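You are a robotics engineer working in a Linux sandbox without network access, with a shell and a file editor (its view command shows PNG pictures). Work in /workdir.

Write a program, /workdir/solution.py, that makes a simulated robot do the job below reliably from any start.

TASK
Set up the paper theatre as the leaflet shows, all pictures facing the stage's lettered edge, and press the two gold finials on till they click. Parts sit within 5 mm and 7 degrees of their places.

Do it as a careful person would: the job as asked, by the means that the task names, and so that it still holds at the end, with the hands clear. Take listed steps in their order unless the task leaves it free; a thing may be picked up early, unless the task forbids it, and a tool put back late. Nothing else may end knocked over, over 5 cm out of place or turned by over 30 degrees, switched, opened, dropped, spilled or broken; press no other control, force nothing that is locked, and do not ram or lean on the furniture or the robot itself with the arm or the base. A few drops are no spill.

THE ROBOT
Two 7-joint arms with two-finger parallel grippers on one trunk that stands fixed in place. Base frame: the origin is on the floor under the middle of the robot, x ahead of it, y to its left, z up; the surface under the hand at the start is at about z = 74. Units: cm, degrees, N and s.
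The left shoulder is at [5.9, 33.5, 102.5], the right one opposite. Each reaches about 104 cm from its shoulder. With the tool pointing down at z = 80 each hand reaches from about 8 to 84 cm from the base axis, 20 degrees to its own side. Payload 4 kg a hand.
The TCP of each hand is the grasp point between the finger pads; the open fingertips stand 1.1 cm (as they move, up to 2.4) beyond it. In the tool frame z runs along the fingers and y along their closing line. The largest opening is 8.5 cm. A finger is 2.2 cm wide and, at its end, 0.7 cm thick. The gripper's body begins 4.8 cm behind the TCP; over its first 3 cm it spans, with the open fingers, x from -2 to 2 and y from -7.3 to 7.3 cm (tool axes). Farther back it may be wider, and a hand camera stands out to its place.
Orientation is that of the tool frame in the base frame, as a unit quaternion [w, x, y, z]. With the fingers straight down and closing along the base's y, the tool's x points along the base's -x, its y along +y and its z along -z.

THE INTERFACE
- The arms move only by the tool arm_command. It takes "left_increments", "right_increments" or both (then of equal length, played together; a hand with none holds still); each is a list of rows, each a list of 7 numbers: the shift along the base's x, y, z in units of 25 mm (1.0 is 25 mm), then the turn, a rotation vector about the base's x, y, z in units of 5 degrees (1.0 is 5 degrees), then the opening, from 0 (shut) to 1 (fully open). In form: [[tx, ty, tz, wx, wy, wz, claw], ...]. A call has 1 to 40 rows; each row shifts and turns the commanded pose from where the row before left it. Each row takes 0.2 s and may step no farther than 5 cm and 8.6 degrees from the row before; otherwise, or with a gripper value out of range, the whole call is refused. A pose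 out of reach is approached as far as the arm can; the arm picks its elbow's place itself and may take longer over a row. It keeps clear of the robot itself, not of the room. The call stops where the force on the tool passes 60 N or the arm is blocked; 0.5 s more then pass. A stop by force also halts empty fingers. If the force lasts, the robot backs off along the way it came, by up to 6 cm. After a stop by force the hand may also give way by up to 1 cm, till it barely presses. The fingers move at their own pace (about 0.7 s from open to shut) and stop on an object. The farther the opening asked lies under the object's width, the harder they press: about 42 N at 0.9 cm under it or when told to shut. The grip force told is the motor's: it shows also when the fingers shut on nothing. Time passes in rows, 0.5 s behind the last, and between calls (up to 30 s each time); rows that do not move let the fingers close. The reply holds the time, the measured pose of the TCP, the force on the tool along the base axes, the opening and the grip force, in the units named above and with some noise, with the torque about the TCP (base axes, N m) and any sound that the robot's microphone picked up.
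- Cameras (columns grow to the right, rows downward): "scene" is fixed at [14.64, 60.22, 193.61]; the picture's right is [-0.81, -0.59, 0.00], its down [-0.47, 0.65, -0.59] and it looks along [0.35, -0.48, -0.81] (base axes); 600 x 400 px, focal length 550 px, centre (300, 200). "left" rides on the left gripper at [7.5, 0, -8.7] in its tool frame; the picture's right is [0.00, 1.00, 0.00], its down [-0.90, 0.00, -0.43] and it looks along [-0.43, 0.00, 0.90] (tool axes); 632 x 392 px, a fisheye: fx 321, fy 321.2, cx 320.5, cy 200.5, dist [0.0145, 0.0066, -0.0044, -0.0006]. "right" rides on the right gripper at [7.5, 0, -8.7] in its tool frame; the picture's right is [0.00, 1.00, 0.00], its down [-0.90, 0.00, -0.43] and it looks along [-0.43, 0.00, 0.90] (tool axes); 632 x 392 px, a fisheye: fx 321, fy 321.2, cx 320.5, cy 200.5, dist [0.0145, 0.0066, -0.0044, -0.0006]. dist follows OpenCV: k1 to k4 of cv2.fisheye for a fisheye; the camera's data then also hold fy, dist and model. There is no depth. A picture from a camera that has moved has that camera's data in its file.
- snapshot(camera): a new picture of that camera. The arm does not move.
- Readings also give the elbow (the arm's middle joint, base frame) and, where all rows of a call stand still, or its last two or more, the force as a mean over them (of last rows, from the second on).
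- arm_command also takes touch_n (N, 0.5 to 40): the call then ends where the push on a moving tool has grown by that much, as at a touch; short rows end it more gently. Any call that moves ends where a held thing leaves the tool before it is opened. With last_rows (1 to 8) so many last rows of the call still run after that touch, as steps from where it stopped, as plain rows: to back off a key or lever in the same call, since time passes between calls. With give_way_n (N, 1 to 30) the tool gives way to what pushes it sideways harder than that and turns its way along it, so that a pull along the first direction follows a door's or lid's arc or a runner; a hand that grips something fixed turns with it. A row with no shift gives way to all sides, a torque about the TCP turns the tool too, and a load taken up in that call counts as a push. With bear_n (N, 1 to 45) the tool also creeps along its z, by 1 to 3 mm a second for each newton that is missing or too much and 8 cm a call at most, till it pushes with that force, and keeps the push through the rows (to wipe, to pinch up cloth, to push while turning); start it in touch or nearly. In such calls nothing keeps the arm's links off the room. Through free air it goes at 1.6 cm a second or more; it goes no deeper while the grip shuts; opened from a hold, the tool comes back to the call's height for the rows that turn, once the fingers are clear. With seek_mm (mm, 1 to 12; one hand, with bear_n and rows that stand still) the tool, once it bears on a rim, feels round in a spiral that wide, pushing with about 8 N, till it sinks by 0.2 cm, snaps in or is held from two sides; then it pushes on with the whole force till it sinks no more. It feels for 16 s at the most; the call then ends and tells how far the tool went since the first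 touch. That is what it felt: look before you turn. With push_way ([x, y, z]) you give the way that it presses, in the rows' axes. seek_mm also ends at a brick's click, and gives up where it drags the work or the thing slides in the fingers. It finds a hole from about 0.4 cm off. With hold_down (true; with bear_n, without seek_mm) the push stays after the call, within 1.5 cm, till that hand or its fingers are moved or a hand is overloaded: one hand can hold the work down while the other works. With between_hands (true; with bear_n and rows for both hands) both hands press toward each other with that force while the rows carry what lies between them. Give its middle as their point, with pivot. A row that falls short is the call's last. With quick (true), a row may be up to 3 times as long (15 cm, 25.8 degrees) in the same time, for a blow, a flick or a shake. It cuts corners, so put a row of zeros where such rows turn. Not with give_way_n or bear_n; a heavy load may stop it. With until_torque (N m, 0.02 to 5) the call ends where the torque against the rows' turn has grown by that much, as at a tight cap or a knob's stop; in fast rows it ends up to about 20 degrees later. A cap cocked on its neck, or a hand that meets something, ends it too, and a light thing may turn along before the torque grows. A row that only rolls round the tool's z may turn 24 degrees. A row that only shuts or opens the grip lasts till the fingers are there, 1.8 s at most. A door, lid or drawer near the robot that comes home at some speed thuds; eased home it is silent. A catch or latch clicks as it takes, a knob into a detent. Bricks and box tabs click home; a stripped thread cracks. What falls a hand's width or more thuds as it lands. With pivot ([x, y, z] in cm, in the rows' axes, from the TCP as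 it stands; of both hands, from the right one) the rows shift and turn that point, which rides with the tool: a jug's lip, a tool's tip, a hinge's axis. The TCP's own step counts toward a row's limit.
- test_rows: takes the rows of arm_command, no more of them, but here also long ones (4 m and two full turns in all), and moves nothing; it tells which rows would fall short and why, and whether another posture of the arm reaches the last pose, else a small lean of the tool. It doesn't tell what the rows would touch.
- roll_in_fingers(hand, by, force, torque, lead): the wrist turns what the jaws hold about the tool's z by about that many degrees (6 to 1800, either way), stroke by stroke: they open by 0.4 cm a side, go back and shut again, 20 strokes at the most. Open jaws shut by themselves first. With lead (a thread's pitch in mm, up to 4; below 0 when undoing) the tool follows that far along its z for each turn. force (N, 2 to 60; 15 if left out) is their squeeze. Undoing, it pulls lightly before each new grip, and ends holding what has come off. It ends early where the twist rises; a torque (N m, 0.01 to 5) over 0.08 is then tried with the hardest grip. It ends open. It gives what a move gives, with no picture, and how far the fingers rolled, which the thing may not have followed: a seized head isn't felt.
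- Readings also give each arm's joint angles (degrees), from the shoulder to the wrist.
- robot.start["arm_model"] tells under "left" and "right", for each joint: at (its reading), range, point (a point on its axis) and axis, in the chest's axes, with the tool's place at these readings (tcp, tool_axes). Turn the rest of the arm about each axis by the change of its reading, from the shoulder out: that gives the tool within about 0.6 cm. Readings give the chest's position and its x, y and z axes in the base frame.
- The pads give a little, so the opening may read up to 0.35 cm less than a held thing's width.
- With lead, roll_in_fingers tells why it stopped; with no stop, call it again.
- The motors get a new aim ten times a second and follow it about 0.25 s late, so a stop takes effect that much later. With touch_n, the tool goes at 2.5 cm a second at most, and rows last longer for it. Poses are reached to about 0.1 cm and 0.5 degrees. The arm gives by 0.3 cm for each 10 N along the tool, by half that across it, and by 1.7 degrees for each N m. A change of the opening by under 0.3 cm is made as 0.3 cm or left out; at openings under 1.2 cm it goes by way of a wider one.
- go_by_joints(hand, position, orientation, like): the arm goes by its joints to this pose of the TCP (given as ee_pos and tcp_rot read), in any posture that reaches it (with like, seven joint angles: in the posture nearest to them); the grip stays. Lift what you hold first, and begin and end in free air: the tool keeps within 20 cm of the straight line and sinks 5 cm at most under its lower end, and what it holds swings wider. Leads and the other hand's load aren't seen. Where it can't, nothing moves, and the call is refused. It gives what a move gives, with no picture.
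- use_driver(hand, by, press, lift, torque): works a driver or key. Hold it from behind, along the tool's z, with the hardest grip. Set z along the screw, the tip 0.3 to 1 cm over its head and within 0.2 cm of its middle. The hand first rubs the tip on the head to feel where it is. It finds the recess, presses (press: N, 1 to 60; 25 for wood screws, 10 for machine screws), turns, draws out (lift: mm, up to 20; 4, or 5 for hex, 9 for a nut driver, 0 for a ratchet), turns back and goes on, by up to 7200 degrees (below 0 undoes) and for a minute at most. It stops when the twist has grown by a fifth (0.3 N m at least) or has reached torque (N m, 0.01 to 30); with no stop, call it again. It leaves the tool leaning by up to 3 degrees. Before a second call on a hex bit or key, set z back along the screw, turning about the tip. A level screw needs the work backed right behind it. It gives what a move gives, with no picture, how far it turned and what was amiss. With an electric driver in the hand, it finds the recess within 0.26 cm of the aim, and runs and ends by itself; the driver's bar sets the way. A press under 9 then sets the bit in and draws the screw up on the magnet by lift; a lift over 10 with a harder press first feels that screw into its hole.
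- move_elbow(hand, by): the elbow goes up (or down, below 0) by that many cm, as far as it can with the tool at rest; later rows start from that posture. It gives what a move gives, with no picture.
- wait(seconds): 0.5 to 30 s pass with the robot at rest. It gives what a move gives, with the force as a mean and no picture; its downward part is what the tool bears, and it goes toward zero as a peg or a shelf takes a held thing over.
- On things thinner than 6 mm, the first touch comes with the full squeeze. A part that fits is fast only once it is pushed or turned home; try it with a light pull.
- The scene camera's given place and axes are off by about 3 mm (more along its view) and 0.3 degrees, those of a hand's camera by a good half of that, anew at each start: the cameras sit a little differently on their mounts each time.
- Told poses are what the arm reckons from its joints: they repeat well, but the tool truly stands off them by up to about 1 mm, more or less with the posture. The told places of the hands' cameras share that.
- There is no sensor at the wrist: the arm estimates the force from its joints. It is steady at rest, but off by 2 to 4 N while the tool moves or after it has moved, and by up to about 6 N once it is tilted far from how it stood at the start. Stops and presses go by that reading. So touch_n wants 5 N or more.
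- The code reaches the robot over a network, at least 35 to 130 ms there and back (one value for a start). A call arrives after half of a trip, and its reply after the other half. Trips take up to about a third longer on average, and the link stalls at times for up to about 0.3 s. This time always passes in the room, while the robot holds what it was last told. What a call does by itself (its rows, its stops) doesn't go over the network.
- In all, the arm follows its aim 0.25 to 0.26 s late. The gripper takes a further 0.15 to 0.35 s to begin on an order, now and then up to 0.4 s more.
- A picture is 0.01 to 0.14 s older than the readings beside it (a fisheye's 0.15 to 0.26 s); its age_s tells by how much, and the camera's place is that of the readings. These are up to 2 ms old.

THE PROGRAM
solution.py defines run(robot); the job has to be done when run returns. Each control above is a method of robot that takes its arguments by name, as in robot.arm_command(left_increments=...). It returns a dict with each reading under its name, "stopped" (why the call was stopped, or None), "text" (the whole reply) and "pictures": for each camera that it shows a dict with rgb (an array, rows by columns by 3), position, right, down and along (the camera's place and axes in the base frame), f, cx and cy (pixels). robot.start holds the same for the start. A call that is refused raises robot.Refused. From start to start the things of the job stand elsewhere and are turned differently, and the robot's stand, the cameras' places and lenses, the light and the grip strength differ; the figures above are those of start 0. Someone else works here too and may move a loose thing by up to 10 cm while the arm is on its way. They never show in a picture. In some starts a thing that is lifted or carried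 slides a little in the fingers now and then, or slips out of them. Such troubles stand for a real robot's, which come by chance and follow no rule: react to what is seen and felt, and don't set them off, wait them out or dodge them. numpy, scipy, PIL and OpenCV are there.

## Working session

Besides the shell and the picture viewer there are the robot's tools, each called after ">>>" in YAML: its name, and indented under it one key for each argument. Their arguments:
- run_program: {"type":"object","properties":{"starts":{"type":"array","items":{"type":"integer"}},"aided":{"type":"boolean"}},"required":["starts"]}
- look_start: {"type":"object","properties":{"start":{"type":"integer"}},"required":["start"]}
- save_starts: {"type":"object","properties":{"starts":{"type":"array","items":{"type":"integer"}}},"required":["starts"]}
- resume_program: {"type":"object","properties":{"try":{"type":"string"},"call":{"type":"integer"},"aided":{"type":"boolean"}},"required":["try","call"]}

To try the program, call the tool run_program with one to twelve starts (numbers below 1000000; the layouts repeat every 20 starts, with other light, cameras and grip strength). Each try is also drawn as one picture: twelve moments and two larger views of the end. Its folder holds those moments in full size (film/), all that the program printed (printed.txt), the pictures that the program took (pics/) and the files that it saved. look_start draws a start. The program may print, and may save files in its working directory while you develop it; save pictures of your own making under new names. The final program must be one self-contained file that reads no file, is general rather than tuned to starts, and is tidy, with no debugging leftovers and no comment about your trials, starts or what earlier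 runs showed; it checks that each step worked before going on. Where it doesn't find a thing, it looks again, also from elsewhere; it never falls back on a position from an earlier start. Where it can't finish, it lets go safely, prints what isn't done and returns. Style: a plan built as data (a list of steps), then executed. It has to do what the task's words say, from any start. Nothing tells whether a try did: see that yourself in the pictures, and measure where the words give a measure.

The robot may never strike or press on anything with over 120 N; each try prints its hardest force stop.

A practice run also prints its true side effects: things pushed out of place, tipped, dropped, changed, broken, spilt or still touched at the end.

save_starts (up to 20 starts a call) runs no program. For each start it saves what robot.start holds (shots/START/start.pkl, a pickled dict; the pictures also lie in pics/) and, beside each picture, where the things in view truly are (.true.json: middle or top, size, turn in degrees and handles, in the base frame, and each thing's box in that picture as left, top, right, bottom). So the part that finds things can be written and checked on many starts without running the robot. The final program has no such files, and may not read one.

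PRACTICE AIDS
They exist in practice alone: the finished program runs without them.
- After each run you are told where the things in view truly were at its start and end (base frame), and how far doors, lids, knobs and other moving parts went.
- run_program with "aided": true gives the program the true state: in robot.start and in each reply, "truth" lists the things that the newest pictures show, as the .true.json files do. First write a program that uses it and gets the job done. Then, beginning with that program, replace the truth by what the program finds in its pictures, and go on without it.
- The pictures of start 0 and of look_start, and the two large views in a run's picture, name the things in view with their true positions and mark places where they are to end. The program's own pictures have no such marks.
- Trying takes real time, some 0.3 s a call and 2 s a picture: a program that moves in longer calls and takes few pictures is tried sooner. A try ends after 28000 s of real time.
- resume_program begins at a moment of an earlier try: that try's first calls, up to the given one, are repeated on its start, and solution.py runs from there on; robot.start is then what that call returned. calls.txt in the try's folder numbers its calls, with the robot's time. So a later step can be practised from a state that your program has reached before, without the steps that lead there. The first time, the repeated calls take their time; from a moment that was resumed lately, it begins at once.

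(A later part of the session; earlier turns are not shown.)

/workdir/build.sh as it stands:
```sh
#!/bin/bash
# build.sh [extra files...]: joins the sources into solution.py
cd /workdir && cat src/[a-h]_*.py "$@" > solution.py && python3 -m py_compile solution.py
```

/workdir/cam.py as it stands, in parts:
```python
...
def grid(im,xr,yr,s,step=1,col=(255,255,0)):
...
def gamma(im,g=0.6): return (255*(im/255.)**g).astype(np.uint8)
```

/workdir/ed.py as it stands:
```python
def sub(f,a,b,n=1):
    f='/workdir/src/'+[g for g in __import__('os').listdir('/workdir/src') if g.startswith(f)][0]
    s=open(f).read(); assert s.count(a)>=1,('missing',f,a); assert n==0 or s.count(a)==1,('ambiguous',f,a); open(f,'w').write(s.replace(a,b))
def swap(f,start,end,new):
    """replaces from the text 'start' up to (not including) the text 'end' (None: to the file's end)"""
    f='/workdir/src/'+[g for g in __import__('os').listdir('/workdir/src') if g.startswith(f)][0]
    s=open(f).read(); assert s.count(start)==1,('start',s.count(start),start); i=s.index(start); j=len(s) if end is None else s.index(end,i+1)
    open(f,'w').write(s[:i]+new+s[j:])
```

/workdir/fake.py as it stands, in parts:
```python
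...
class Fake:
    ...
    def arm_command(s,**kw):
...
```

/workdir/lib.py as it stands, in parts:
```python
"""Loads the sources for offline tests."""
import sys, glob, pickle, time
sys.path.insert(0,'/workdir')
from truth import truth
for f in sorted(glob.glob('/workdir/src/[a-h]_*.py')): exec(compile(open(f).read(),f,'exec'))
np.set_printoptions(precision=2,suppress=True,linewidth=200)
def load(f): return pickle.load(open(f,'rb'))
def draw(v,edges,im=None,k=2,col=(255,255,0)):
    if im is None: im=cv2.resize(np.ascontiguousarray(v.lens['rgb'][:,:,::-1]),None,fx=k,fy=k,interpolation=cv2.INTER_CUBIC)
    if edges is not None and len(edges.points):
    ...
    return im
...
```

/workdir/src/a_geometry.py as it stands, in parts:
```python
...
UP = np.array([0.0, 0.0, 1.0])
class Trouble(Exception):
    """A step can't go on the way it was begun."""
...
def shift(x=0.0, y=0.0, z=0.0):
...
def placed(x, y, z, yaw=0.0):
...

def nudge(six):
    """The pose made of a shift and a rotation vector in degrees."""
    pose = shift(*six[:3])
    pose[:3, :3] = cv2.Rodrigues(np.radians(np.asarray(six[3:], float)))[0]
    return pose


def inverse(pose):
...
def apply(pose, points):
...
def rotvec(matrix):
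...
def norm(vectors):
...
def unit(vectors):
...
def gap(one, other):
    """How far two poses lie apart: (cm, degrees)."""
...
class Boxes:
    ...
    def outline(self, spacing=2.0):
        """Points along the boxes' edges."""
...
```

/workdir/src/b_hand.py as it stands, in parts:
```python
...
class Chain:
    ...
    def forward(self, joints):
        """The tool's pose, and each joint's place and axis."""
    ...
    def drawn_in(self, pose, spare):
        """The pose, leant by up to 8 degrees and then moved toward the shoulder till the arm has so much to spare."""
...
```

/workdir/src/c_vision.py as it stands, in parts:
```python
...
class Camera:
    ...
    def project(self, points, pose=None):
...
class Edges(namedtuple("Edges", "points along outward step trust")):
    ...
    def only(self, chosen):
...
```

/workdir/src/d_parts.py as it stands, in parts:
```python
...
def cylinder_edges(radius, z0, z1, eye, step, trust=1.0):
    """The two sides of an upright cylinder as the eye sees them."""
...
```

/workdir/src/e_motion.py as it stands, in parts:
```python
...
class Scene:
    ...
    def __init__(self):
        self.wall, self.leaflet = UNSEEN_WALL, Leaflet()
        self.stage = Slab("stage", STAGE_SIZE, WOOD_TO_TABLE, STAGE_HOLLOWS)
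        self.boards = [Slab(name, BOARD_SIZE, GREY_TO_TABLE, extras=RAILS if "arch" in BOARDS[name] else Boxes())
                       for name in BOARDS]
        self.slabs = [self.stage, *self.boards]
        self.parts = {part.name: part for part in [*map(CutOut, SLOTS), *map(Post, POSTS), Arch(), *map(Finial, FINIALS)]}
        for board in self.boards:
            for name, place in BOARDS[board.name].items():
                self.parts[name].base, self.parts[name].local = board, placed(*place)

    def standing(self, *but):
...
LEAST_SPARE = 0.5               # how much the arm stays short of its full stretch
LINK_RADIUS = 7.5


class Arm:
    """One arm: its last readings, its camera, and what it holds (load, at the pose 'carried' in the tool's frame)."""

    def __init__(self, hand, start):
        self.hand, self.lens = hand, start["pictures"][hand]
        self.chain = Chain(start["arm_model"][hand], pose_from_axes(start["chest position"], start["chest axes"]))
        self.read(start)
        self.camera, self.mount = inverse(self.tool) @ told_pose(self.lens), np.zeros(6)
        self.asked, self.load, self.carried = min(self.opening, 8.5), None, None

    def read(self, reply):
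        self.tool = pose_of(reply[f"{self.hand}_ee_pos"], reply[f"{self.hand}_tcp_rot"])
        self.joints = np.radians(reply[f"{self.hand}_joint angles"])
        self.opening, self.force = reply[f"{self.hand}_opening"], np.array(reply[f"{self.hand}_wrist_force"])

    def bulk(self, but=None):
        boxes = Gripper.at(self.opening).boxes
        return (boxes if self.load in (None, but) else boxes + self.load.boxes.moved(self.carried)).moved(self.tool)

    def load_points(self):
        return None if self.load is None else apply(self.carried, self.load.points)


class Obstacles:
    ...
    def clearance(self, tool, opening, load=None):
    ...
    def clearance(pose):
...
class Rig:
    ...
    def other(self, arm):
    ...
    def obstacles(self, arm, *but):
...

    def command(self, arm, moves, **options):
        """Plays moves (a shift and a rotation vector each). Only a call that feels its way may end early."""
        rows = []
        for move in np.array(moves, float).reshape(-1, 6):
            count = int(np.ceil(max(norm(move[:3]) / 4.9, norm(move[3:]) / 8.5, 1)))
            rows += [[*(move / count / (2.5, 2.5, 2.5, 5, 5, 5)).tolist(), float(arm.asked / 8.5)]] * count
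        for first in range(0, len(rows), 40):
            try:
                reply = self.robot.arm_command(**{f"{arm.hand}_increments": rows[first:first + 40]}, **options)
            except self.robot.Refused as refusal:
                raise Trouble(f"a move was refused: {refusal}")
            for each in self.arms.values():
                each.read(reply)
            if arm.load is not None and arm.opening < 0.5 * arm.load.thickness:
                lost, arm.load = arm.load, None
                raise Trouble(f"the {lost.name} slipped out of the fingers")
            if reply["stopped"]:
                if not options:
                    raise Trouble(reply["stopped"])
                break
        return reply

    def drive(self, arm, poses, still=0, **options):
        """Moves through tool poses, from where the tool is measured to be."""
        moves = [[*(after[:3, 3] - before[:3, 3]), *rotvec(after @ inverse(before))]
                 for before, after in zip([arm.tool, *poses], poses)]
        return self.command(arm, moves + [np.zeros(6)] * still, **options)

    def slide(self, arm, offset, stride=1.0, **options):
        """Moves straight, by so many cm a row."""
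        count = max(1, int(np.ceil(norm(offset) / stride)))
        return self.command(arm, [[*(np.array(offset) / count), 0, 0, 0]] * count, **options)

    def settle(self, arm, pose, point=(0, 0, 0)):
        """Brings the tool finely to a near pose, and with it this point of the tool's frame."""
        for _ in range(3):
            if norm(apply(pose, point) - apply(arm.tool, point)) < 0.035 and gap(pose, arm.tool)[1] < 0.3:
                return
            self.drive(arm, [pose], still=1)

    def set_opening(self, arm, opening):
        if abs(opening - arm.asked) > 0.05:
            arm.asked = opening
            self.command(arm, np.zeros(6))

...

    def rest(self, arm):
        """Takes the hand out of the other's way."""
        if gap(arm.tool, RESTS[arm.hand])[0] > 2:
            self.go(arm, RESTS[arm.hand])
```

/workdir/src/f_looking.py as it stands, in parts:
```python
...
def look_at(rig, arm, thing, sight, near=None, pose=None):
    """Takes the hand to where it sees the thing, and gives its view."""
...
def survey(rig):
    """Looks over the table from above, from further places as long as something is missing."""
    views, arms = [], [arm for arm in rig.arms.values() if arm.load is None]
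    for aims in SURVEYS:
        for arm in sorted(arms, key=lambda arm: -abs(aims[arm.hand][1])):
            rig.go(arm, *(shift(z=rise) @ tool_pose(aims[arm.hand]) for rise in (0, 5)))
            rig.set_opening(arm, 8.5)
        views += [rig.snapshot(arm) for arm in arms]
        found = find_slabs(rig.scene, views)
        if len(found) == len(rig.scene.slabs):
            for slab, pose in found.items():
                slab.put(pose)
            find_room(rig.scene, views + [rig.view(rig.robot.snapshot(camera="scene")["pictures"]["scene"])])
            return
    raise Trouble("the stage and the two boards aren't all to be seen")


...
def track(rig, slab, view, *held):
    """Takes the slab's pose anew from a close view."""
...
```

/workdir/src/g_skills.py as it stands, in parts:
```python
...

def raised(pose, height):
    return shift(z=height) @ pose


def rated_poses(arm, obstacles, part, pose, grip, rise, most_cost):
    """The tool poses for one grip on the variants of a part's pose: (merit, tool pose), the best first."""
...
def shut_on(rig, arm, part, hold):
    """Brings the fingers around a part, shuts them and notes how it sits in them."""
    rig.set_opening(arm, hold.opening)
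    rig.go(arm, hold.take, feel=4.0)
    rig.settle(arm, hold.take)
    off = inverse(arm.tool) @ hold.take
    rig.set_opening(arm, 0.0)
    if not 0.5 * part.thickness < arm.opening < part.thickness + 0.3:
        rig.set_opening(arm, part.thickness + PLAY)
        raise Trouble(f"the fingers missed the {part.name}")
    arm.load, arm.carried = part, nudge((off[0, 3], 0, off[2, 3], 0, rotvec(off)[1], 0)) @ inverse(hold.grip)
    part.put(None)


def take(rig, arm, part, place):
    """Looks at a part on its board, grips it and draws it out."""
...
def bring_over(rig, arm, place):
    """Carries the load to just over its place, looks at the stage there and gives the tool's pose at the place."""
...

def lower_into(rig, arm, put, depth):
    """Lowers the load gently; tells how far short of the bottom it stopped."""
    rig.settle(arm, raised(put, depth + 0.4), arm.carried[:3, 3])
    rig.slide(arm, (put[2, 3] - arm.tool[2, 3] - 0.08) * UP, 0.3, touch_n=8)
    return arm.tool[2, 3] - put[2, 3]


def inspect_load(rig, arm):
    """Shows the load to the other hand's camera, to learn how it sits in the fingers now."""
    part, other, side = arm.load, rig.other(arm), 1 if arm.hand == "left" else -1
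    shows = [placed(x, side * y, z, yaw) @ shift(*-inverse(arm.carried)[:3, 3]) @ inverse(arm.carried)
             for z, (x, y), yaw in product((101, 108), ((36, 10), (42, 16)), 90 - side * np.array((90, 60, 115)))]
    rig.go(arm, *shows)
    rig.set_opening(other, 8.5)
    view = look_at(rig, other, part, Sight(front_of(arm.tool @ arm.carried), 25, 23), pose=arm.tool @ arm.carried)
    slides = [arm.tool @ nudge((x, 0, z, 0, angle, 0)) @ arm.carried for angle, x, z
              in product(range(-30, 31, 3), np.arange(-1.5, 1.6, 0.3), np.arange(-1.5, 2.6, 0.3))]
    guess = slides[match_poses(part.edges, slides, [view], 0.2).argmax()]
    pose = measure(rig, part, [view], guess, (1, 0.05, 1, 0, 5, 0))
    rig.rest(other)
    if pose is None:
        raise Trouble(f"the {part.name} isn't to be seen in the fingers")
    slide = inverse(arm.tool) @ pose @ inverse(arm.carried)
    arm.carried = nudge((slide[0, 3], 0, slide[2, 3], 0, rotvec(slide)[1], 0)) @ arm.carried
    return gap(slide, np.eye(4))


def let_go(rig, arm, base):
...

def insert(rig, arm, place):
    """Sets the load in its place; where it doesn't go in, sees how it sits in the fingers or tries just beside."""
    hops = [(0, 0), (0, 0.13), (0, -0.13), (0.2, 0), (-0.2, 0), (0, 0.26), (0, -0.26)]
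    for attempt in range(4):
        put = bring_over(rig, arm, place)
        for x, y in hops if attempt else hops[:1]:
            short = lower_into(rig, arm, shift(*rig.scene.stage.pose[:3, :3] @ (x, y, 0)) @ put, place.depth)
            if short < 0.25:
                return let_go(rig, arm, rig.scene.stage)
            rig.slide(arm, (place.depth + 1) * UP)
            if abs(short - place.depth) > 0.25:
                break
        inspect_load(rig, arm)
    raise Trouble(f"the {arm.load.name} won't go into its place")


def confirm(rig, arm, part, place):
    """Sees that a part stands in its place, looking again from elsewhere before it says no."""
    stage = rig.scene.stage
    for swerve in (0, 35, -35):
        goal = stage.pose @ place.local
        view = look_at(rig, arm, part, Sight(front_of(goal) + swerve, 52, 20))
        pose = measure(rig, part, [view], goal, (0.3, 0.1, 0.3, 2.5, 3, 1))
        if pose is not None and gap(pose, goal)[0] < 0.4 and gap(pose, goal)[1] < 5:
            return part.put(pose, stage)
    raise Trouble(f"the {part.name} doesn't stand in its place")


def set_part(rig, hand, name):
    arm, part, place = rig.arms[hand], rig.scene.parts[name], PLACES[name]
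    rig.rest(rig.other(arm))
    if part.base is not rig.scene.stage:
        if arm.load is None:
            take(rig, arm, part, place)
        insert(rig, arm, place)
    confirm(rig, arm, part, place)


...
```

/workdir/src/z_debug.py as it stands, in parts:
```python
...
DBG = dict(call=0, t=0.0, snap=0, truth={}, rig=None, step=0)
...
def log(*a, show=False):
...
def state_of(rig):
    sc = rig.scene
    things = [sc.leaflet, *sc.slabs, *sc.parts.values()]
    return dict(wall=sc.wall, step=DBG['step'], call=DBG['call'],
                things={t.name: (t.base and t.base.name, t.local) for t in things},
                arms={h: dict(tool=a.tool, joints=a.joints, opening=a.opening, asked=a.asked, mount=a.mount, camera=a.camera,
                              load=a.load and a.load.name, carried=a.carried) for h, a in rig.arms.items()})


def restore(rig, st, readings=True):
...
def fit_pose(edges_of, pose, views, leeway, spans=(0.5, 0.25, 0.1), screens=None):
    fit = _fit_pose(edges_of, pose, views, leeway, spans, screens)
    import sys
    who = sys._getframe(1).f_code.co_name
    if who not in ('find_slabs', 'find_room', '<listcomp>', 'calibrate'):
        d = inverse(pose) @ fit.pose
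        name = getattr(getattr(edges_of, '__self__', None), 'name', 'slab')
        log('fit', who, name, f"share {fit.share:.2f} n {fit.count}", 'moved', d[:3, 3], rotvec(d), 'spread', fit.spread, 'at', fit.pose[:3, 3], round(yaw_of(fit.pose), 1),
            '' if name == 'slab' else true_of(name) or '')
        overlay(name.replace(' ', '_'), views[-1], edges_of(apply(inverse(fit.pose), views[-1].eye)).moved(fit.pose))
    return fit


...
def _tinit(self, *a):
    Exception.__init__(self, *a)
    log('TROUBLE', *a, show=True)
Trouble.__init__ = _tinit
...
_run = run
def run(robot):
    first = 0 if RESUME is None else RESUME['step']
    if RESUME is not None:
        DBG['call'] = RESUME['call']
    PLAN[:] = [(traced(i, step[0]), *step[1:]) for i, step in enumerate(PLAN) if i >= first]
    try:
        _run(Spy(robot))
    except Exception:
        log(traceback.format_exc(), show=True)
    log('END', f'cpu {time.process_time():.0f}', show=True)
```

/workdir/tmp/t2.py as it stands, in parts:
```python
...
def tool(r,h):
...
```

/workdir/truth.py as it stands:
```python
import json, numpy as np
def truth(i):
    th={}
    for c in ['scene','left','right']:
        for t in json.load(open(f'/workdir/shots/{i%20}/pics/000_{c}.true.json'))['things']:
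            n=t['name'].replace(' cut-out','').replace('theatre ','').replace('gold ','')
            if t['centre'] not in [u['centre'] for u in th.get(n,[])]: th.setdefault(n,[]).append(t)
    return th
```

View /workdir/tmp/a.png

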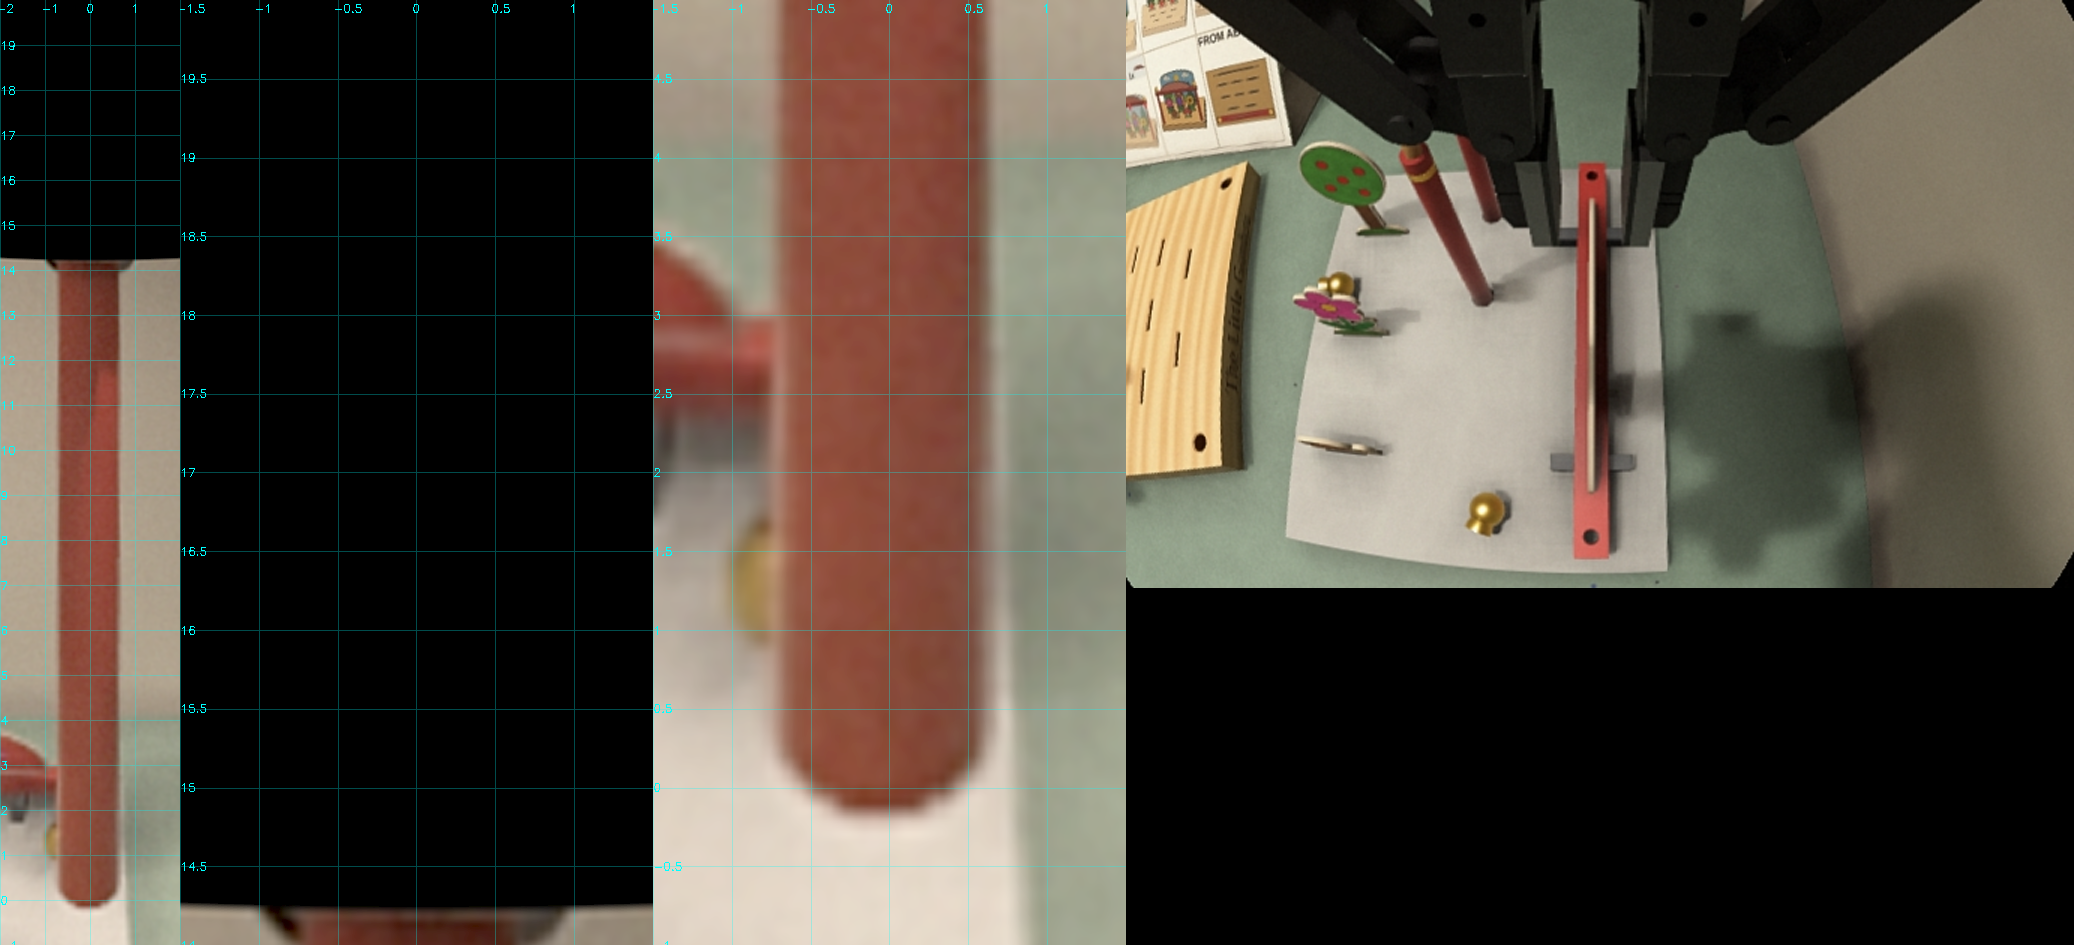

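```bash
cd /workdir && python3 - <<'E'
from ed import *
sub('e','''    """One arm: its last readings, its camera, and what it holds (load, at the pose 'carried' in the tool's frame)."""''',
'''    """One arm: its last readings, the pose it was sent to, its camera, and its load (at 'carried' in the tool's frame)."""''')
sub('e','''        self.asked, self.load, self.carried = min(self.opening, 8.5), None, None
''','''        self.sent, self.asked, self.load, self.carried = self.tool, min(self.opening, 8.5), None, None
''')
swap('e','    def command(self, arm','    def set_opening','''    def command(self, arm, moves, **options):
        """Plays moves (a shift and a rotation vector each). Only a call that feels its way may end early."""
        steps = []
        for move in np.array(moves, float).reshape(-1, 6):
            count = int(np.ceil(max(norm(move[:3]) / 4.9, norm(move[3:]) / 8.5, 1)))
            steps += [move / count] * count
        for first in range(0, len(steps), 40):
            rows = [[*(step / (2.5, 2.5, 2.5, 5, 5, 5)).tolist(), float(arm.asked / 8.5)] for step in steps[first:first + 40]]
            try:
                reply = self.robot.arm_command(**{f"{arm.hand}_increments": rows}, **options)
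            except self.robot.Refused as refusal:
                raise Trouble(f"a move was refused: {refusal}")
            for step in steps[first:first + 40]:
                arm.sent = shift(*arm.sent[:3, 3] + step[:3]) @ nudge((0, 0, 0, *step[3:])) @ shift(*-arm.sent[:3, 3]) @ arm.sent
            for each in self.arms.values():
                each.read(reply)
            if reply["stopped"] or "bear_n" in options or gap(arm.sent, arm.tool)[0] > 1.5:
                arm.sent = arm.tool
            if arm.load is not None and arm.opening < 0.5 * arm.load.thickness:
                lost, arm.load = arm.load, None
                raise Trouble(f"the {lost.name} slipped out of the fingers")
            if reply["stopped"]:
                if not options:
                    raise Trouble(reply["stopped"])
                break
        return reply

    def drive(self, arm, poses, still=0, **options):
        """Moves through tool poses."""
        moves = [[*(after[:3, 3] - before[:3, 3]), *rotvec(after @ inverse(before))]
                 for before, after in zip([arm.sent, *poses], poses)]
        return self.command(arm, moves + [np.zeros(6)] * still, **options)

    def slide(self, arm, offset, stride=1.0, **options):
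        """Moves straight, by so many cm a row."""
        count = max(1, int(np.ceil(norm(offset) / stride)))
        return self.command(arm, [[*(np.array(offset) / count), 0, 0, 0]] * count, **options)

    def bear_down(self, arm, force, rows=8, **options):
        return self.command(arm, np.zeros((rows, 6)), bear_n=force, push_way=[0, 0, -1], **options)

''')
sub('e','''    def rest(self, arm):''','''    def back_off(self, arm):
        """Draws the hand straight up till it and its load are above the kit."""
        rise = KIT_TOP - arm.bulk().outline()[:, 2].min()
        if rise > 1 and self.obstacles(arm).clearance(arm.tool, arm.opening, arm.load_points()) < 2:
            self.drive(arm, [arm.chain.drawn_in(raised(arm.tool, height), LEAST_SPARE)
                             for height in np.linspace(0, min(rise, 12), 9)[1:]], touch_n=20)

    def rest(self, arm):''')
sub('e','LINK_RADIUS = 7.5\n','LINK_RADIUS = 7.5\nKIT_TOP = 98.0\n')
sub('g','''def raised(pose, height):
    return shift(z=height) @ pose


''','')
sub('a','''def nudge(six):''','''def raised(pose, height):
    return shift(z=height) @ pose


def nudge(six):''')
sub('g','''    rig.settle(arm, hold.take)
''','')
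swap('g','def lower_into','def inspect_load','''def lower_into(rig, arm, put, depth):
    """Lowers the load gently, then firmly, then feeling for the opening; tells how far short of the bottom it stays."""
    foot = arm.carried[:3, 3]
    offset = apply(put, foot) - apply(arm.tool, foot)
    entry = shift(*arm.tool[:3, 3] + offset - arm.sent[:3, 3]) @ raised(arm.sent, depth + 0.4)
    rig.drive(arm, [raised(entry, 0.4 if offset[2] > -depth - 0.8 else 0), entry])
    rig.slide(arm, -(depth + 0.48) * UP, 0.3, touch_n=8)
    for options in ({}, {"seek_mm": 3.0}):
        if 0.25 < arm.tool[2, 3] - put[2, 3] < depth + 0.25:
            rig.bear_down(arm, 14, **options)
    return arm.tool[2, 3] - put[2, 3]


''')
swap('g','def insert','def confirm','''def insert(rig, arm, place):
    """Sets the load in its place; where it doesn't go in, sees how it sits in the fingers now."""
    for _ in range(3):
        if lower_into(rig, arm, bring_over(rig, arm, place), place.depth) < 0.25:
            return let_go(rig, arm, rig.scene.stage)
        rig.slide(arm, (place.depth + 1) * UP)
        inspect_load(rig, arm)
    raise Trouble(f"the {arm.load.name} won't go into its place")


''')
sub('g','''        if arm.load is None:
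            take(rig, arm, part, place)
''','''        if arm.load is None:
            if part.pose is None:
                rig.scene.return_to_board(part)
            take(rig, arm, part, place)
''')
sub('e','''        for board in self.boards:
            for name, place in BOARDS[board.name].items():
                self.parts[name].base, self.parts[name].local = board, placed(*place)
''','''        for part in self.parts.values():
            self.return_to_board(part)

    def return_to_board(self, part):
        """Expects the part where the kit's boards carry it."""
        for board in self.boards:
            if part.name in BOARDS[board.name]:
                part.base, part.local = board, placed(*BOARDS[board.name][part.name])
''')
swap('h','def run(robot)',None,'''def carry_out(rig, action, arguments):
    """Does one step; after trouble it backs off, looks the table over and takes the step up again."""
    for attempt in range(4):
        try:
            if attempt:
                for arm in rig.arms.values():
                    rig.back_off(arm)
                survey(rig)
            action(rig, *arguments)
            return True
        except Trouble as trouble:
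            print(trouble)
    return False


def run(robot):
    rig = Rig(robot)
    for action, *arguments in PLAN:
        if not carry_out(rig, action, arguments):
            return
''')
sub('f','''    views, arms = [], [arm for arm in rig.arms.values() if arm.load is None]
''','''    views, arms = [], [arm for arm in rig.arms.values() if arm.load is None]
    for arm in rig.arms.values():
        if arm not in arms:
            rig.rest(arm)
''')
sub('z',"asked=a.asked, mount","asked=a.asked, sent=a.sent, mount")
sub('z',"    log('TROUBLE', *a, show=True)","    log('TROUBLE', *a)")
sub('z',"    if who not in ('find_slabs'","    if who not in ('<genexpr>', 'find_slabs'")
E
cat > tmp/x2.py <<'E'


def closeups(rig):
    arm = rig.arms['right']; sc = rig.scene
    rig.rest(rig.other(arm))
    post = sc.parts['first post']
    view = look_at(rig, arm, post, Sight(150, 45, 22)); track(rig, post.base, view)
    post.focus = np.array([0, 0, 17.0])
    post.edges = lambda eye: cylinder_edges(0.5, 14, 19, eye, (0, 0, 0))
    for s in (Sight(150, 8, 12), Sight(100, 10, 12), Sight(150, 45, 11), Sight(150, 80, 11)):
        look_at(rig, arm, post, s); log('post view', s)
    arch = sc.parts['arch']
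    arch.focus = np.array([12.5, 0, 1.2]); e0 = arch.edges
    arch.edges = lambda eye: (lambda e: e.only(e.points[:, 0] > 9))(e0(eye))
    for s in (Sight(180, 80, 11), Sight(170, 20, 13), Sight(120, 35, 13)):
        try: look_at(rig, arm, arch, s); log('arch view', s)
        except Trouble: pass
    fins = [t for t in DBG['first']['truth'] if 'finial' in t['name']]
    for name, t in zip(FINIALS, fins):
        f = sc.parts[name]; f.focus = np.zeros(3); f.put(shift(*t['centre']))
    for name, t in zip(FINIALS, fins):
        f = sc.parts[name]
        for s in (Sight(180, 85, 12), Sight(180, 45, 12), Sight(90, 45, 12), Sight(t['yaw'] + 90, 25, 13), Sight(t['yaw'] - 90, 25, 13), Sight(t['yaw'], 25, 13), Sight(t['yaw'] + 180, 25, 13)):
            try: look_at(rig, arm, f, s); log('finial view', s, t)
            except Trouble: pass

PLAN[2:] = [(closeups,)]
E
./build.sh src/z_debug.py tmp/x2.py
```

```text
(no output)
```

>>> run_program:
  starts: [0,7]
  aided: true

```text
start 0: the program ran to its end; ended at 109 s after 56 calls; force stops 0; side effects: none; picture: runs/008_start0/film.png
truly, at the start (base frame, cm): theatre stage middle [62.5, -2.2, 75.5], turned 176.0 degrees; sky backdrop cut-out middle [72.8, 27.1, 82.6], turned -86.0 degrees; apple tree cut-out middle [73.7, -29.7, 80.7], turned -109.0 degrees; cottage cut-out middle [65.3, 20.0, 79.5], turned -86.0 degrees; fir tree cut-out middle [64.5, 31.0, 80.8], turned -86.0 degrees; pink flower cut-out middle [65.8, -27.0, 78.9], turned -109.0 degrees; sunflower cut-out middle [57.6, 28.9, 78.9], turned -86.0 degrees; tulip cut-out middle [58.4, 18.5, 78.8], turned -86.0 degrees; toadstool cut-out middle [51.2, 21.4, 77.2], turned -86.0 degrees; snail cut-out middle [57.8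, -24.2, 77.1], turned -109.0 degrees; theatre post middle [72.2, -38.8, 83.9], turned -109.0 degrees; theatre post middle [65.6, -36.5, 83.9], turned -109.0 degrees; theatre arch middle [59.8, -42.7, 79.1], turned 161.0 degrees; gold finial middle [78.1, -31.6, 76.6], turned -38.0 degrees; gold finial middle [66.3, -52.6, 75.2], turned -74.0 degrees; slotted scenery board middle [61.8, 26.3, 74.8], turned -86.0 degrees
truly, at the end (base frame, cm): theatre stage middle [62.5, -2.2, 75.5], turned 176.0 degrees; sky backdrop cut-out middle [72.8, 27.1, 82.6], turned -86.0 degrees; apple tree cut-out middle [73.7, -29.7, 80.7], turned -109.0 degrees; cottage cut-out middle [65.3, 20.0, 79.5], turned -86.0 degrees; fir tree cut-out middle [64.5, 31.0, 80.8], turned -86.0 degrees; pink flower cut-out middle [65.8, -27.0, 78.9], turned -109.0 degrees; sunflower cut-out middle [57.6, 28.9, 78.9], turned -86.0 degrees; tulip cut-out middle [58.4, 18.5, 78.8], turned -86.0 degrees; toadstool cut-out middle [51.2, 21.4, 77.2], turned -86.0 degrees; snail cut-out middle [57.8, -24.2, 77.1], turned -109.0 degrees; theatre post middle [72.2, -38.8, 83.9], turned -109.0 degrees; theatre post middle [65.6, -36.5, 83.9], turned -109.0 degrees; theatre arch middle [59.8, -42.7, 79.1], turned 161.0 degrees; gold finial middle [78.1, -31.6, 76.6], turned -38.0 degrees; gold finial middle [66.3, -52.6, 75.2], turned -74.0 degrees; arch parts board middle [62.5, -34.8, 75.4], turned -109.0 degrees
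[ 56   109] END cpu 29

start 7: the program ran to its end; ended at 103 s after 54 calls; force stops 0; side effects: none; picture: runs/008_start7/film.png
truly, at the start (base frame, cm): theatre stage middle [63.3, -1.9, 75.5], turned -97.0 degrees; sky backdrop cut-out middle [71.5, 32.8, 82.6], turned -89.0 degrees; apple tree cut-out middle [74.1, -24.0, 80.7], turned -90.0 degrees; cottage cut-out middle [63.6, 26.2, 79.5], turned -89.0 degrees; fir tree cut-out middle [63.5, 37.2, 80.8], turned -89.0 degrees; pink flower cut-out middle [65.8, -24.0, 78.9], turned -90.0 degrees; sunflower cut-out middle [56.5, 35.7, 78.9], turned -89.0 degrees; tulip cut-out middle [56.6, 25.2, 78.8], turned -89.0 degrees; toadstool cut-out middle [49.6, 28.6, 77.2], turned -89.0 degrees; snail cut-out middle [57.3, -24.0, 77.1], turned -90.0 degrees; theatre post middle [75.8, -33.0, 83.9], turned -90.0 degrees; theatre post middle [68.8, -33.0, 83.9], turned -90.0 degrees; theatre arch middle [65.3, -40.8, 79.1], turned -180.0 degrees; gold finial middle [74.4, -46.6, 75.2], turned -117.0 degrees; gold finial middle [52.8, -26.4, 76.6], turned 129.0 degrees; slotted scenery board middle [60.5, 32.7, 74.8], turned -89.0 degrees
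truly, at the end (base frame, cm): theatre stage middle [63.3, -1.9, 75.5], turned -97.0 degrees; sky backdrop cut-out middle [71.5, 32.8, 82.6], turned -89.0 degrees; apple tree cut-out middle [74.1, -24.0, 80.7], turned -90.0 degrees; cottage cut-out middle [63.6, 26.2, 79.5], turned -89.0 degrees; fir tree cut-out middle [63.5, 37.2, 80.8], turned -89.0 degrees; pink flower cut-out middle [65.8, -24.0, 78.9], turned -90.0 degrees; sunflower cut-out middle [56.5, 35.7, 78.9], turned -89.0 degrees; tulip cut-out middle [56.6, 25.2, 78.8], turned -89.0 degrees; toadstool cut-out middle [49.6, 28.6, 77.2], turned -89.0 degrees; snail cut-out middle [57.3, -24.0, 77.1], turned -90.0 degrees; theatre post middle [75.8, -33.0, 83.9], turned -90.0 degrees; theatre post middle [68.8, -33.0, 83.9], turned -90.0 degrees; theatre arch middle [65.3, -40.8, 79.1], turned -180.0 degrees; gold finial middle [74.4, -46.6, 75.2], turned -117.0 degrees; gold finial middle [52.8, -26.4, 76.6], turned 129.0 degrees; arch parts board middle [65.3, -32.5, 75.4], turned -90.0 degrees
[ 54   102] END cpu 11
```

```bash
cd /workdir && grep -hE "view|TROUBLE|mount|fit" runs/008_start0/log.txt runs/008_start7/log.txt | cut -c1-170
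cat >> lib.py <<'E'
exec(open('/workdir/src/z_debug.py').read().split("def state_of")[1].split("class Spy")[0].join(["def state_of",""]))
_rigs={}
def snap(run,call):
    """(rig as it was, view, truth) of a saved snapshot"""
    if run not in _rigs:
        class D: start=load(f'/workdir/runs/{run}/first.pkl')
        _rigs[run]=Rig(D)
    rig=_rigs[run]; d=load(f'/workdir/runs/{run}/s{call:04d}.pkl'); restore(rig,d['state'])
    v=rig.view(d['picture'],rig.arms[d['camera']].mount if d['camera']!='scene' else np.zeros(6))
    return rig,v,d['truth']
def calls(run): return sorted(int(f[-8:-4]) for f in glob.glob(f'/workdir/runs/{run}/s[0-9]*.pkl'))
def ortho(v,c,half,s,up=UP,step=.5,g=.7):
    """picture around point c on the plane facing the eye"""
    from cam import grid,gamma
    d=unit(c-v.eye); ex=unit(np.cross(d,up)); ey=np.cross(ex,d)
    u,w=np.meshgrid(np.arange(-half[0],half[0],1/s),np.arange(half[1],-half[1],-1/s))
    px=v.project(c+u[...,None]*ex+w[...,None]*ey).astype(np.float32)
    im=gamma(cv2.remap(np.ascontiguousarray(v.lens['rgb'][:,:,::-1]),px[...,0],px[...,1],cv2.INTER_CUBIC),g)
    return grid(im,(-half[0],half[0]),(-half[1],half[1]),s,step) if step else im
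def sheet(ims,cols,f='/workdir/tmp/a.png'):
    h=max(i.shape[0] for i in ims); w=max(i.shape[1] for i in ims)
    ims=[cv2.copyMakeBorder(i,0,h-i.shape[0],0,w-i.shape[1],0) for i in ims]; ims+=[ims[0]*0]*(-len(ims)%cols)
    cv2.imwrite(f,np.vstack([np.hstack(ims[k:k+cols]) for k in range(0,len(ims),cols)]))
E
```

```text
[ 14    21] mount [-0.06  0.06  0.11 -0.   -0.02  0.  ] share 0.92 n 1152 [62.52 -2.34 77.  ] 176.42 [(14, [62.5, -2.2, 75.5], 176.0, 0)]
[ 16    24] fit track slab share 0.84 n 555 moved [-0.05  0.14  0.  ] [0.   0.   0.09] spread [0.01 0.01 0.   0.   0.   0.05] at [ 62.54 -34.9   75.6 ] -109.3 
[ 18    25] post view Sight(bearing=150, elevation=8, distance=12)
[ 20    28] post view Sight(bearing=100, elevation=10, distance=12)
[ 22    30] post view Sight(bearing=150, elevation=45, distance=11)
[ 24    31] post view Sight(bearing=150, elevation=80, distance=11)
[ 26    34] arch view Sight(bearing=180, elevation=80, distance=11)
[ 28    37] arch view Sight(bearing=170, elevation=20, distance=13)
[ 30    39] arch view Sight(bearing=120, elevation=35, distance=13)
[ 32    44] finial view Sight(bearing=180, elevation=85, distance=12) {'name': 'gold finial', 'centre': [78.1, -31.6, 76.6], 'size': [2.2, 2.2, 2.6], 'yaw': -38.0, 'tilt'
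[ 34    46] finial view Sight(bearing=180, elevation=45, distance=12) {'name': 'gold finial', 'centre': [78.1, -31.6, 76.6], 'size': [2.2, 2.2, 2.6], 'yaw': -38.0, 'tilt'
[ 36    49] finial view Sight(bearing=90, elevation=45, distance=12) {'name': 'gold finial', 'centre': [78.1, -31.6, 76.6], 'size': [2.2, 2.2, 2.6], 'yaw': -38.0, 'tilt':
[ 38    51] finial view Sight(bearing=52.0, elevation=25, distance=13) {'name': 'gold finial', 'centre': [78.1, -31.6, 76.6], 'size': [2.2, 2.2, 2.6], 'yaw': -38.0, 'tilt
[ 40    57] finial view Sight(bearing=-128.0, elevation=25, distance=13) {'name': 'gold finial', 'centre': [78.1, -31.6, 76.6], 'size': [2.2, 2.2, 2.6], 'yaw': -38.0, 'ti
[ 42    58] finial view Sight(bearing=-38.0, elevation=25, distance=13) {'name': 'gold finial', 'centre': [78.1, -31.6, 76.6], 'size': [2.2, 2.2, 2.6], 'yaw': -38.0, 'til
[ 44    83] finial view Sight(bearing=142.0, elevation=25, distance=13) {'name': 'gold finial', 'centre': [78.1, -31.6, 76.6], 'size': [2.2, 2.2, 2.6], 'yaw': -38.0, 'til
[ 46    89] finial view Sight(bearing=180, elevation=85, distance=12) {'name': 'gold finial', 'centre': [66.3, -52.6, 75.2], 'size': [2.2, 2.2, 2.6], 'yaw': -74.0, 'tilt'
[ 48    91] finial view Sight(bearing=180, elevation=45, distance=12) {'name': 'gold finial', 'centre': [66.3, -52.6, 75.2], 'size': [2.2, 2.2, 2.6], 'yaw': -74.0, 'tilt'
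[ 50    95] finial view Sight(bearing=90, elevation=45, distance=12) {'name': 'gold finial', 'centre': [66.3, -52.6, 75.2], 'size': [2.2, 2.2, 2.6], 'yaw': -74.0, 'tilt':
[ 52   100] finial view Sight(bearing=16.0, elevation=25, distance=13) {'name': 'gold finial', 'centre': [66.3, -52.6, 75.2], 'size': [2.2, 2.2, 2.6], 'yaw': -74.0, 'tilt
[ 54   106] finial view Sight(bearing=-164.0, elevation=25, distance=13) {'name': 'gold finial', 'centre': [66.3, -52.6, 75.2], 'size': [2.2, 2.2, 2.6], 'yaw': -74.0, 'ti
[ 54   106] TROUBLE the right hand can't get a view of the second finial
[ 56   109] finial view Sight(bearing=106.0, elevation=25, distance=13) {'name': 'gold finial', 'centre': [66.3, -52.6, 75.2], 'size': [2.2, 2.2, 2.6], 'yaw': -74.0, 'til
[ 14    22] mount [ 0.16 -0.07  0.21 -0.04 -0.13 -0.01] share 0.90 n 1103 [63.31 -1.84 77.  ] -97.07 [(14, [63.3, -1.9, 75.5], -97.0, 0)]
[ 16    25] fit track slab share 0.90 n 544 moved [-0.24  0.01  0.  ] [0.  0.  0.1] spread [0.01 0.01 0.   0.   0.   0.05] at [ 65.31 -32.3   75.6 ] -89.9 
[ 18    26] post view Sight(bearing=150, elevation=8, distance=12)
[ 20    29] post view Sight(bearing=100, elevation=10, distance=12)
[ 22    31] post view Sight(bearing=150, elevation=45, distance=11)
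[ 24    33] post view Sight(bearing=150, elevation=80, distance=11)
[ 26    35] arch view Sight(bearing=180, elevation=80, distance=11)
[ 28    40] arch view Sight(bearing=170, elevation=20, distance=13)
[ 30    42] arch view Sight(bearing=120, elevation=35, distance=13)
[ 32    47] finial view Sight(bearing=180, elevation=85, distance=12) {'name': 'gold finial', 'centre': [74.4, -46.6, 75.2], 'size': [2.2, 2.2, 2.6], 'yaw': -117.0, 'tilt
[ 34    52] finial view Sight(bearing=180, elevation=45, distance=12) {'name': 'gold finial', 'centre': [74.4, -46.6, 75.2], 'size': [2.2, 2.2, 2.6], 'yaw': -117.0, 'tilt
[ 36    56] finial view Sight(bearing=90, elevation=45, distance=12) {'name': 'gold finial', 'centre': [74.4, -46.6, 75.2], 'size': [2.2, 2.2, 2.6], 'yaw': -117.0, 'tilt'
[ 36    56] TROUBLE the right hand can't get a view of the first finial
[ 38    60] finial view Sight(bearing=-207.0, elevation=25, distance=13) {'name': 'gold finial', 'centre': [74.4, -46.6, 75.2], 'size': [2.2, 2.2, 2.6], 'yaw': -117.0, 't
[ 40    62] finial view Sight(bearing=-117.0, elevation=25, distance=13) {'name': 'gold finial', 'centre': [74.4, -46.6, 75.2], 'size': [2.2, 2.2, 2.6], 'yaw': -117.0, 't
[ 40    62] TROUBLE the right hand can't get a view of the first finial
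[ 42    69] finial view Sight(bearing=180, elevation=85, distance=12) {'name': 'gold finial', 'centre': [52.8, -26.4, 76.6], 'size': [2.2, 2.2, 2.6], 'yaw': 129.0, 'tilt'
[ 44    72] finial view Sight(bearing=180, elevation=45, distance=12) {'name': 'gold finial', 'centre': [52.8, -26.4, 76.6], 'size': [2.2, 2.2, 2.6], 'yaw': 129.0, 'tilt'
[ 46    76] finial view Sight(bearing=90, elevation=45, distance=12) {'name': 'gold finial', 'centre': [52.8, -26.4, 76.6], 'size': [2.2, 2.2, 2.6], 'yaw': 129.0, 'tilt':
[ 47    82] TROUBLE stopped in row 11 (right hand): the arm was blocked (upper arm on something outside); the commanded pose is now the measured one
[ 49    88] finial view Sight(bearing=39.0, elevation=25, distance=13) {'name': 'gold finial', 'centre': [52.8, -26.4, 76.6], 'size': [2.2, 2.2, 2.6], 'yaw': 129.0, 'tilt
[ 51    91] finial view Sight(bearing=129.0, elevation=25, distance=13) {'name': 'gold finial', 'centre': [52.8, -26.4, 76.6], 'size': [2.2, 2.2, 2.6], 'yaw': 129.0, 'til
[ 54   102] finial view Sight(bearing=309.0, elevation=25, distance=13) {'name': 'gold finial', 'centre': [52.8, -26.4, 76.6], 'size': [2.2, 2.2, 2.6], 'yaw': 129.0, 'til
```

```bash
cd /workdir && grep -E "^\[ 4[5-8]" runs/008_start7/log.txt | cut -c1-420
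cat > tmp/t9.py <<'E'
exec(open('/workdir/lib.py').read())
ims=[]
for run in ('008_start0','008_start7'):
  for c in (18,20,22,24):
    rig,v,T=snap(run,c); P=rig.scene.parts['first post'].pose
    ims.append(ortho(v,apply(P,[0,0,17.]),(1.5,2.5),100))
for c in (26,28,30):
    rig,v,T=snap('008_start7',c); P=rig.scene.parts['arch'].pose
    ims.append(ortho(v,apply(P,[12.5,0,1.2]),(1.5,2.5),100,up=UP if c>26 else P[:3,0]))
sheet(ims,6)
rig,v,T=snap('008_start7',46); a=rig.arms['right']; print(rig.scene.wall,np.degrees(a.joints),a.chain.forward(a.joints)[1])
E
python3 tmp/t9.py
```

```text
[ 45    76] arm_ r 11  [ 59.9  -18.57  79.47  -0.7   20.04   0.01] F [1.5 2.1 0.1] M [-0.43  0.29  0.06] op 8.51 0.1  
[ 46    76] snapshot right
[ 46    76] finial view Sight(bearing=90, elevation=45, distance=12) {'name': 'gold finial', 'centre': [52.8, -26.4, 76.6], 'size': [2.2, 2.2, 2.6], 'yaw': 129.0, 'tilt': 95, 'foot_top_z': [75.3, 78.0]}
[ 47    82] arm_ r 11  [ 53.86 -28.28  80.96  29.8   40.27  -1.58] F [ 3.1  0.6 -0.2] M [-0.17  0.56  0.38] op 8.51 0.0 {'the right upper arm leant on something, up to 70 N': '', 'hardest press of base, trunk or arm so far': '69 N', 'stops so far': 1, 'stopped in row 11 (right hand)': 'the arm was blocked (upper arm on something outside); the commanded pose is now the measured one'} STOP stopped in row 11 (right hand
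[ 47    82] TEXT 'time: 82.4\nleft_ee_pos: [39.97, 40.04, 104.95]\nleft_tcp_rot: [-0.001, -0.5, 0.866, 0.0]\nleft_wrist_force: [0.0, 0.2, 0.9]\nleft_mean force: [-0.29, 0.25, 1.32]\nleft_moment: [-0.04, -0.22, -0.02]\nleft_opening: 8.51\nleft_grasp_force: 0.1\nleft_joint angles: [-43.6, 8.6, -36.5, 98.5, 5.3, 74.8, 126.0]\nleft_elbow: [9.79, 37.5, 144.08]\nright_ee_pos: [53.86, -28.28, 80.96]\nright_tcp_rot: [0.336, 
[ 47    82] TROUBLE stopped in row 11 (right hand): the arm was blocked (upper arm on something outside); the commanded pose is now the measured one
[ 48    88] arm_ r 23  [  55.66  -27.28   80.16 -105.12   39.9    -0.22] F [-0.3  1.6 -1.1] M [-0.44  0.05  0.22] op 8.51 0.1 {'hardest press of base, trunk or arm so far': '69 N', 'stops so far': 1} 
[ 48    88] TEXT 'time: 88.1\nleft_ee_pos: [39.98, 40.03, 104.95]\nleft_tcp_rot: [-0.001, -0.5, 0.866, 0.0]\nleft_wrist_force: [-1.8, -0.3, 0.0]\nleft_mean force: [-1.79, -0.28, 0.1]\nleft_moment: [-0.05, -0.24, -0.01]\nleft_opening: 8.51\nleft_grasp_force: 0.0\nleft_joint angles: [-43.5, 8.6, -36.5, 98.4, 5.3, 74.8, 126.0]\nleft_elbow: [9.79, 37.5, 144.08]\nright_ee_pos: [55.66, -27.28, 80.16]\nright_tcp_rot: [0.206
-62.0 [  47.1   48.1   45.2  105.2  -61.1   29.1 -146.6] [[  6.01 -33.    89.65]
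 [  6.41 -33.37 102.49]
 [ 17.53 -22.32 116.54]
 [ 28.06 -10.32 130.25]
 [ 42.06 -15.55 115.72]
 [ 49.26 -18.47 108.51]
 [ 55.02 -18.53  92.78]]
```

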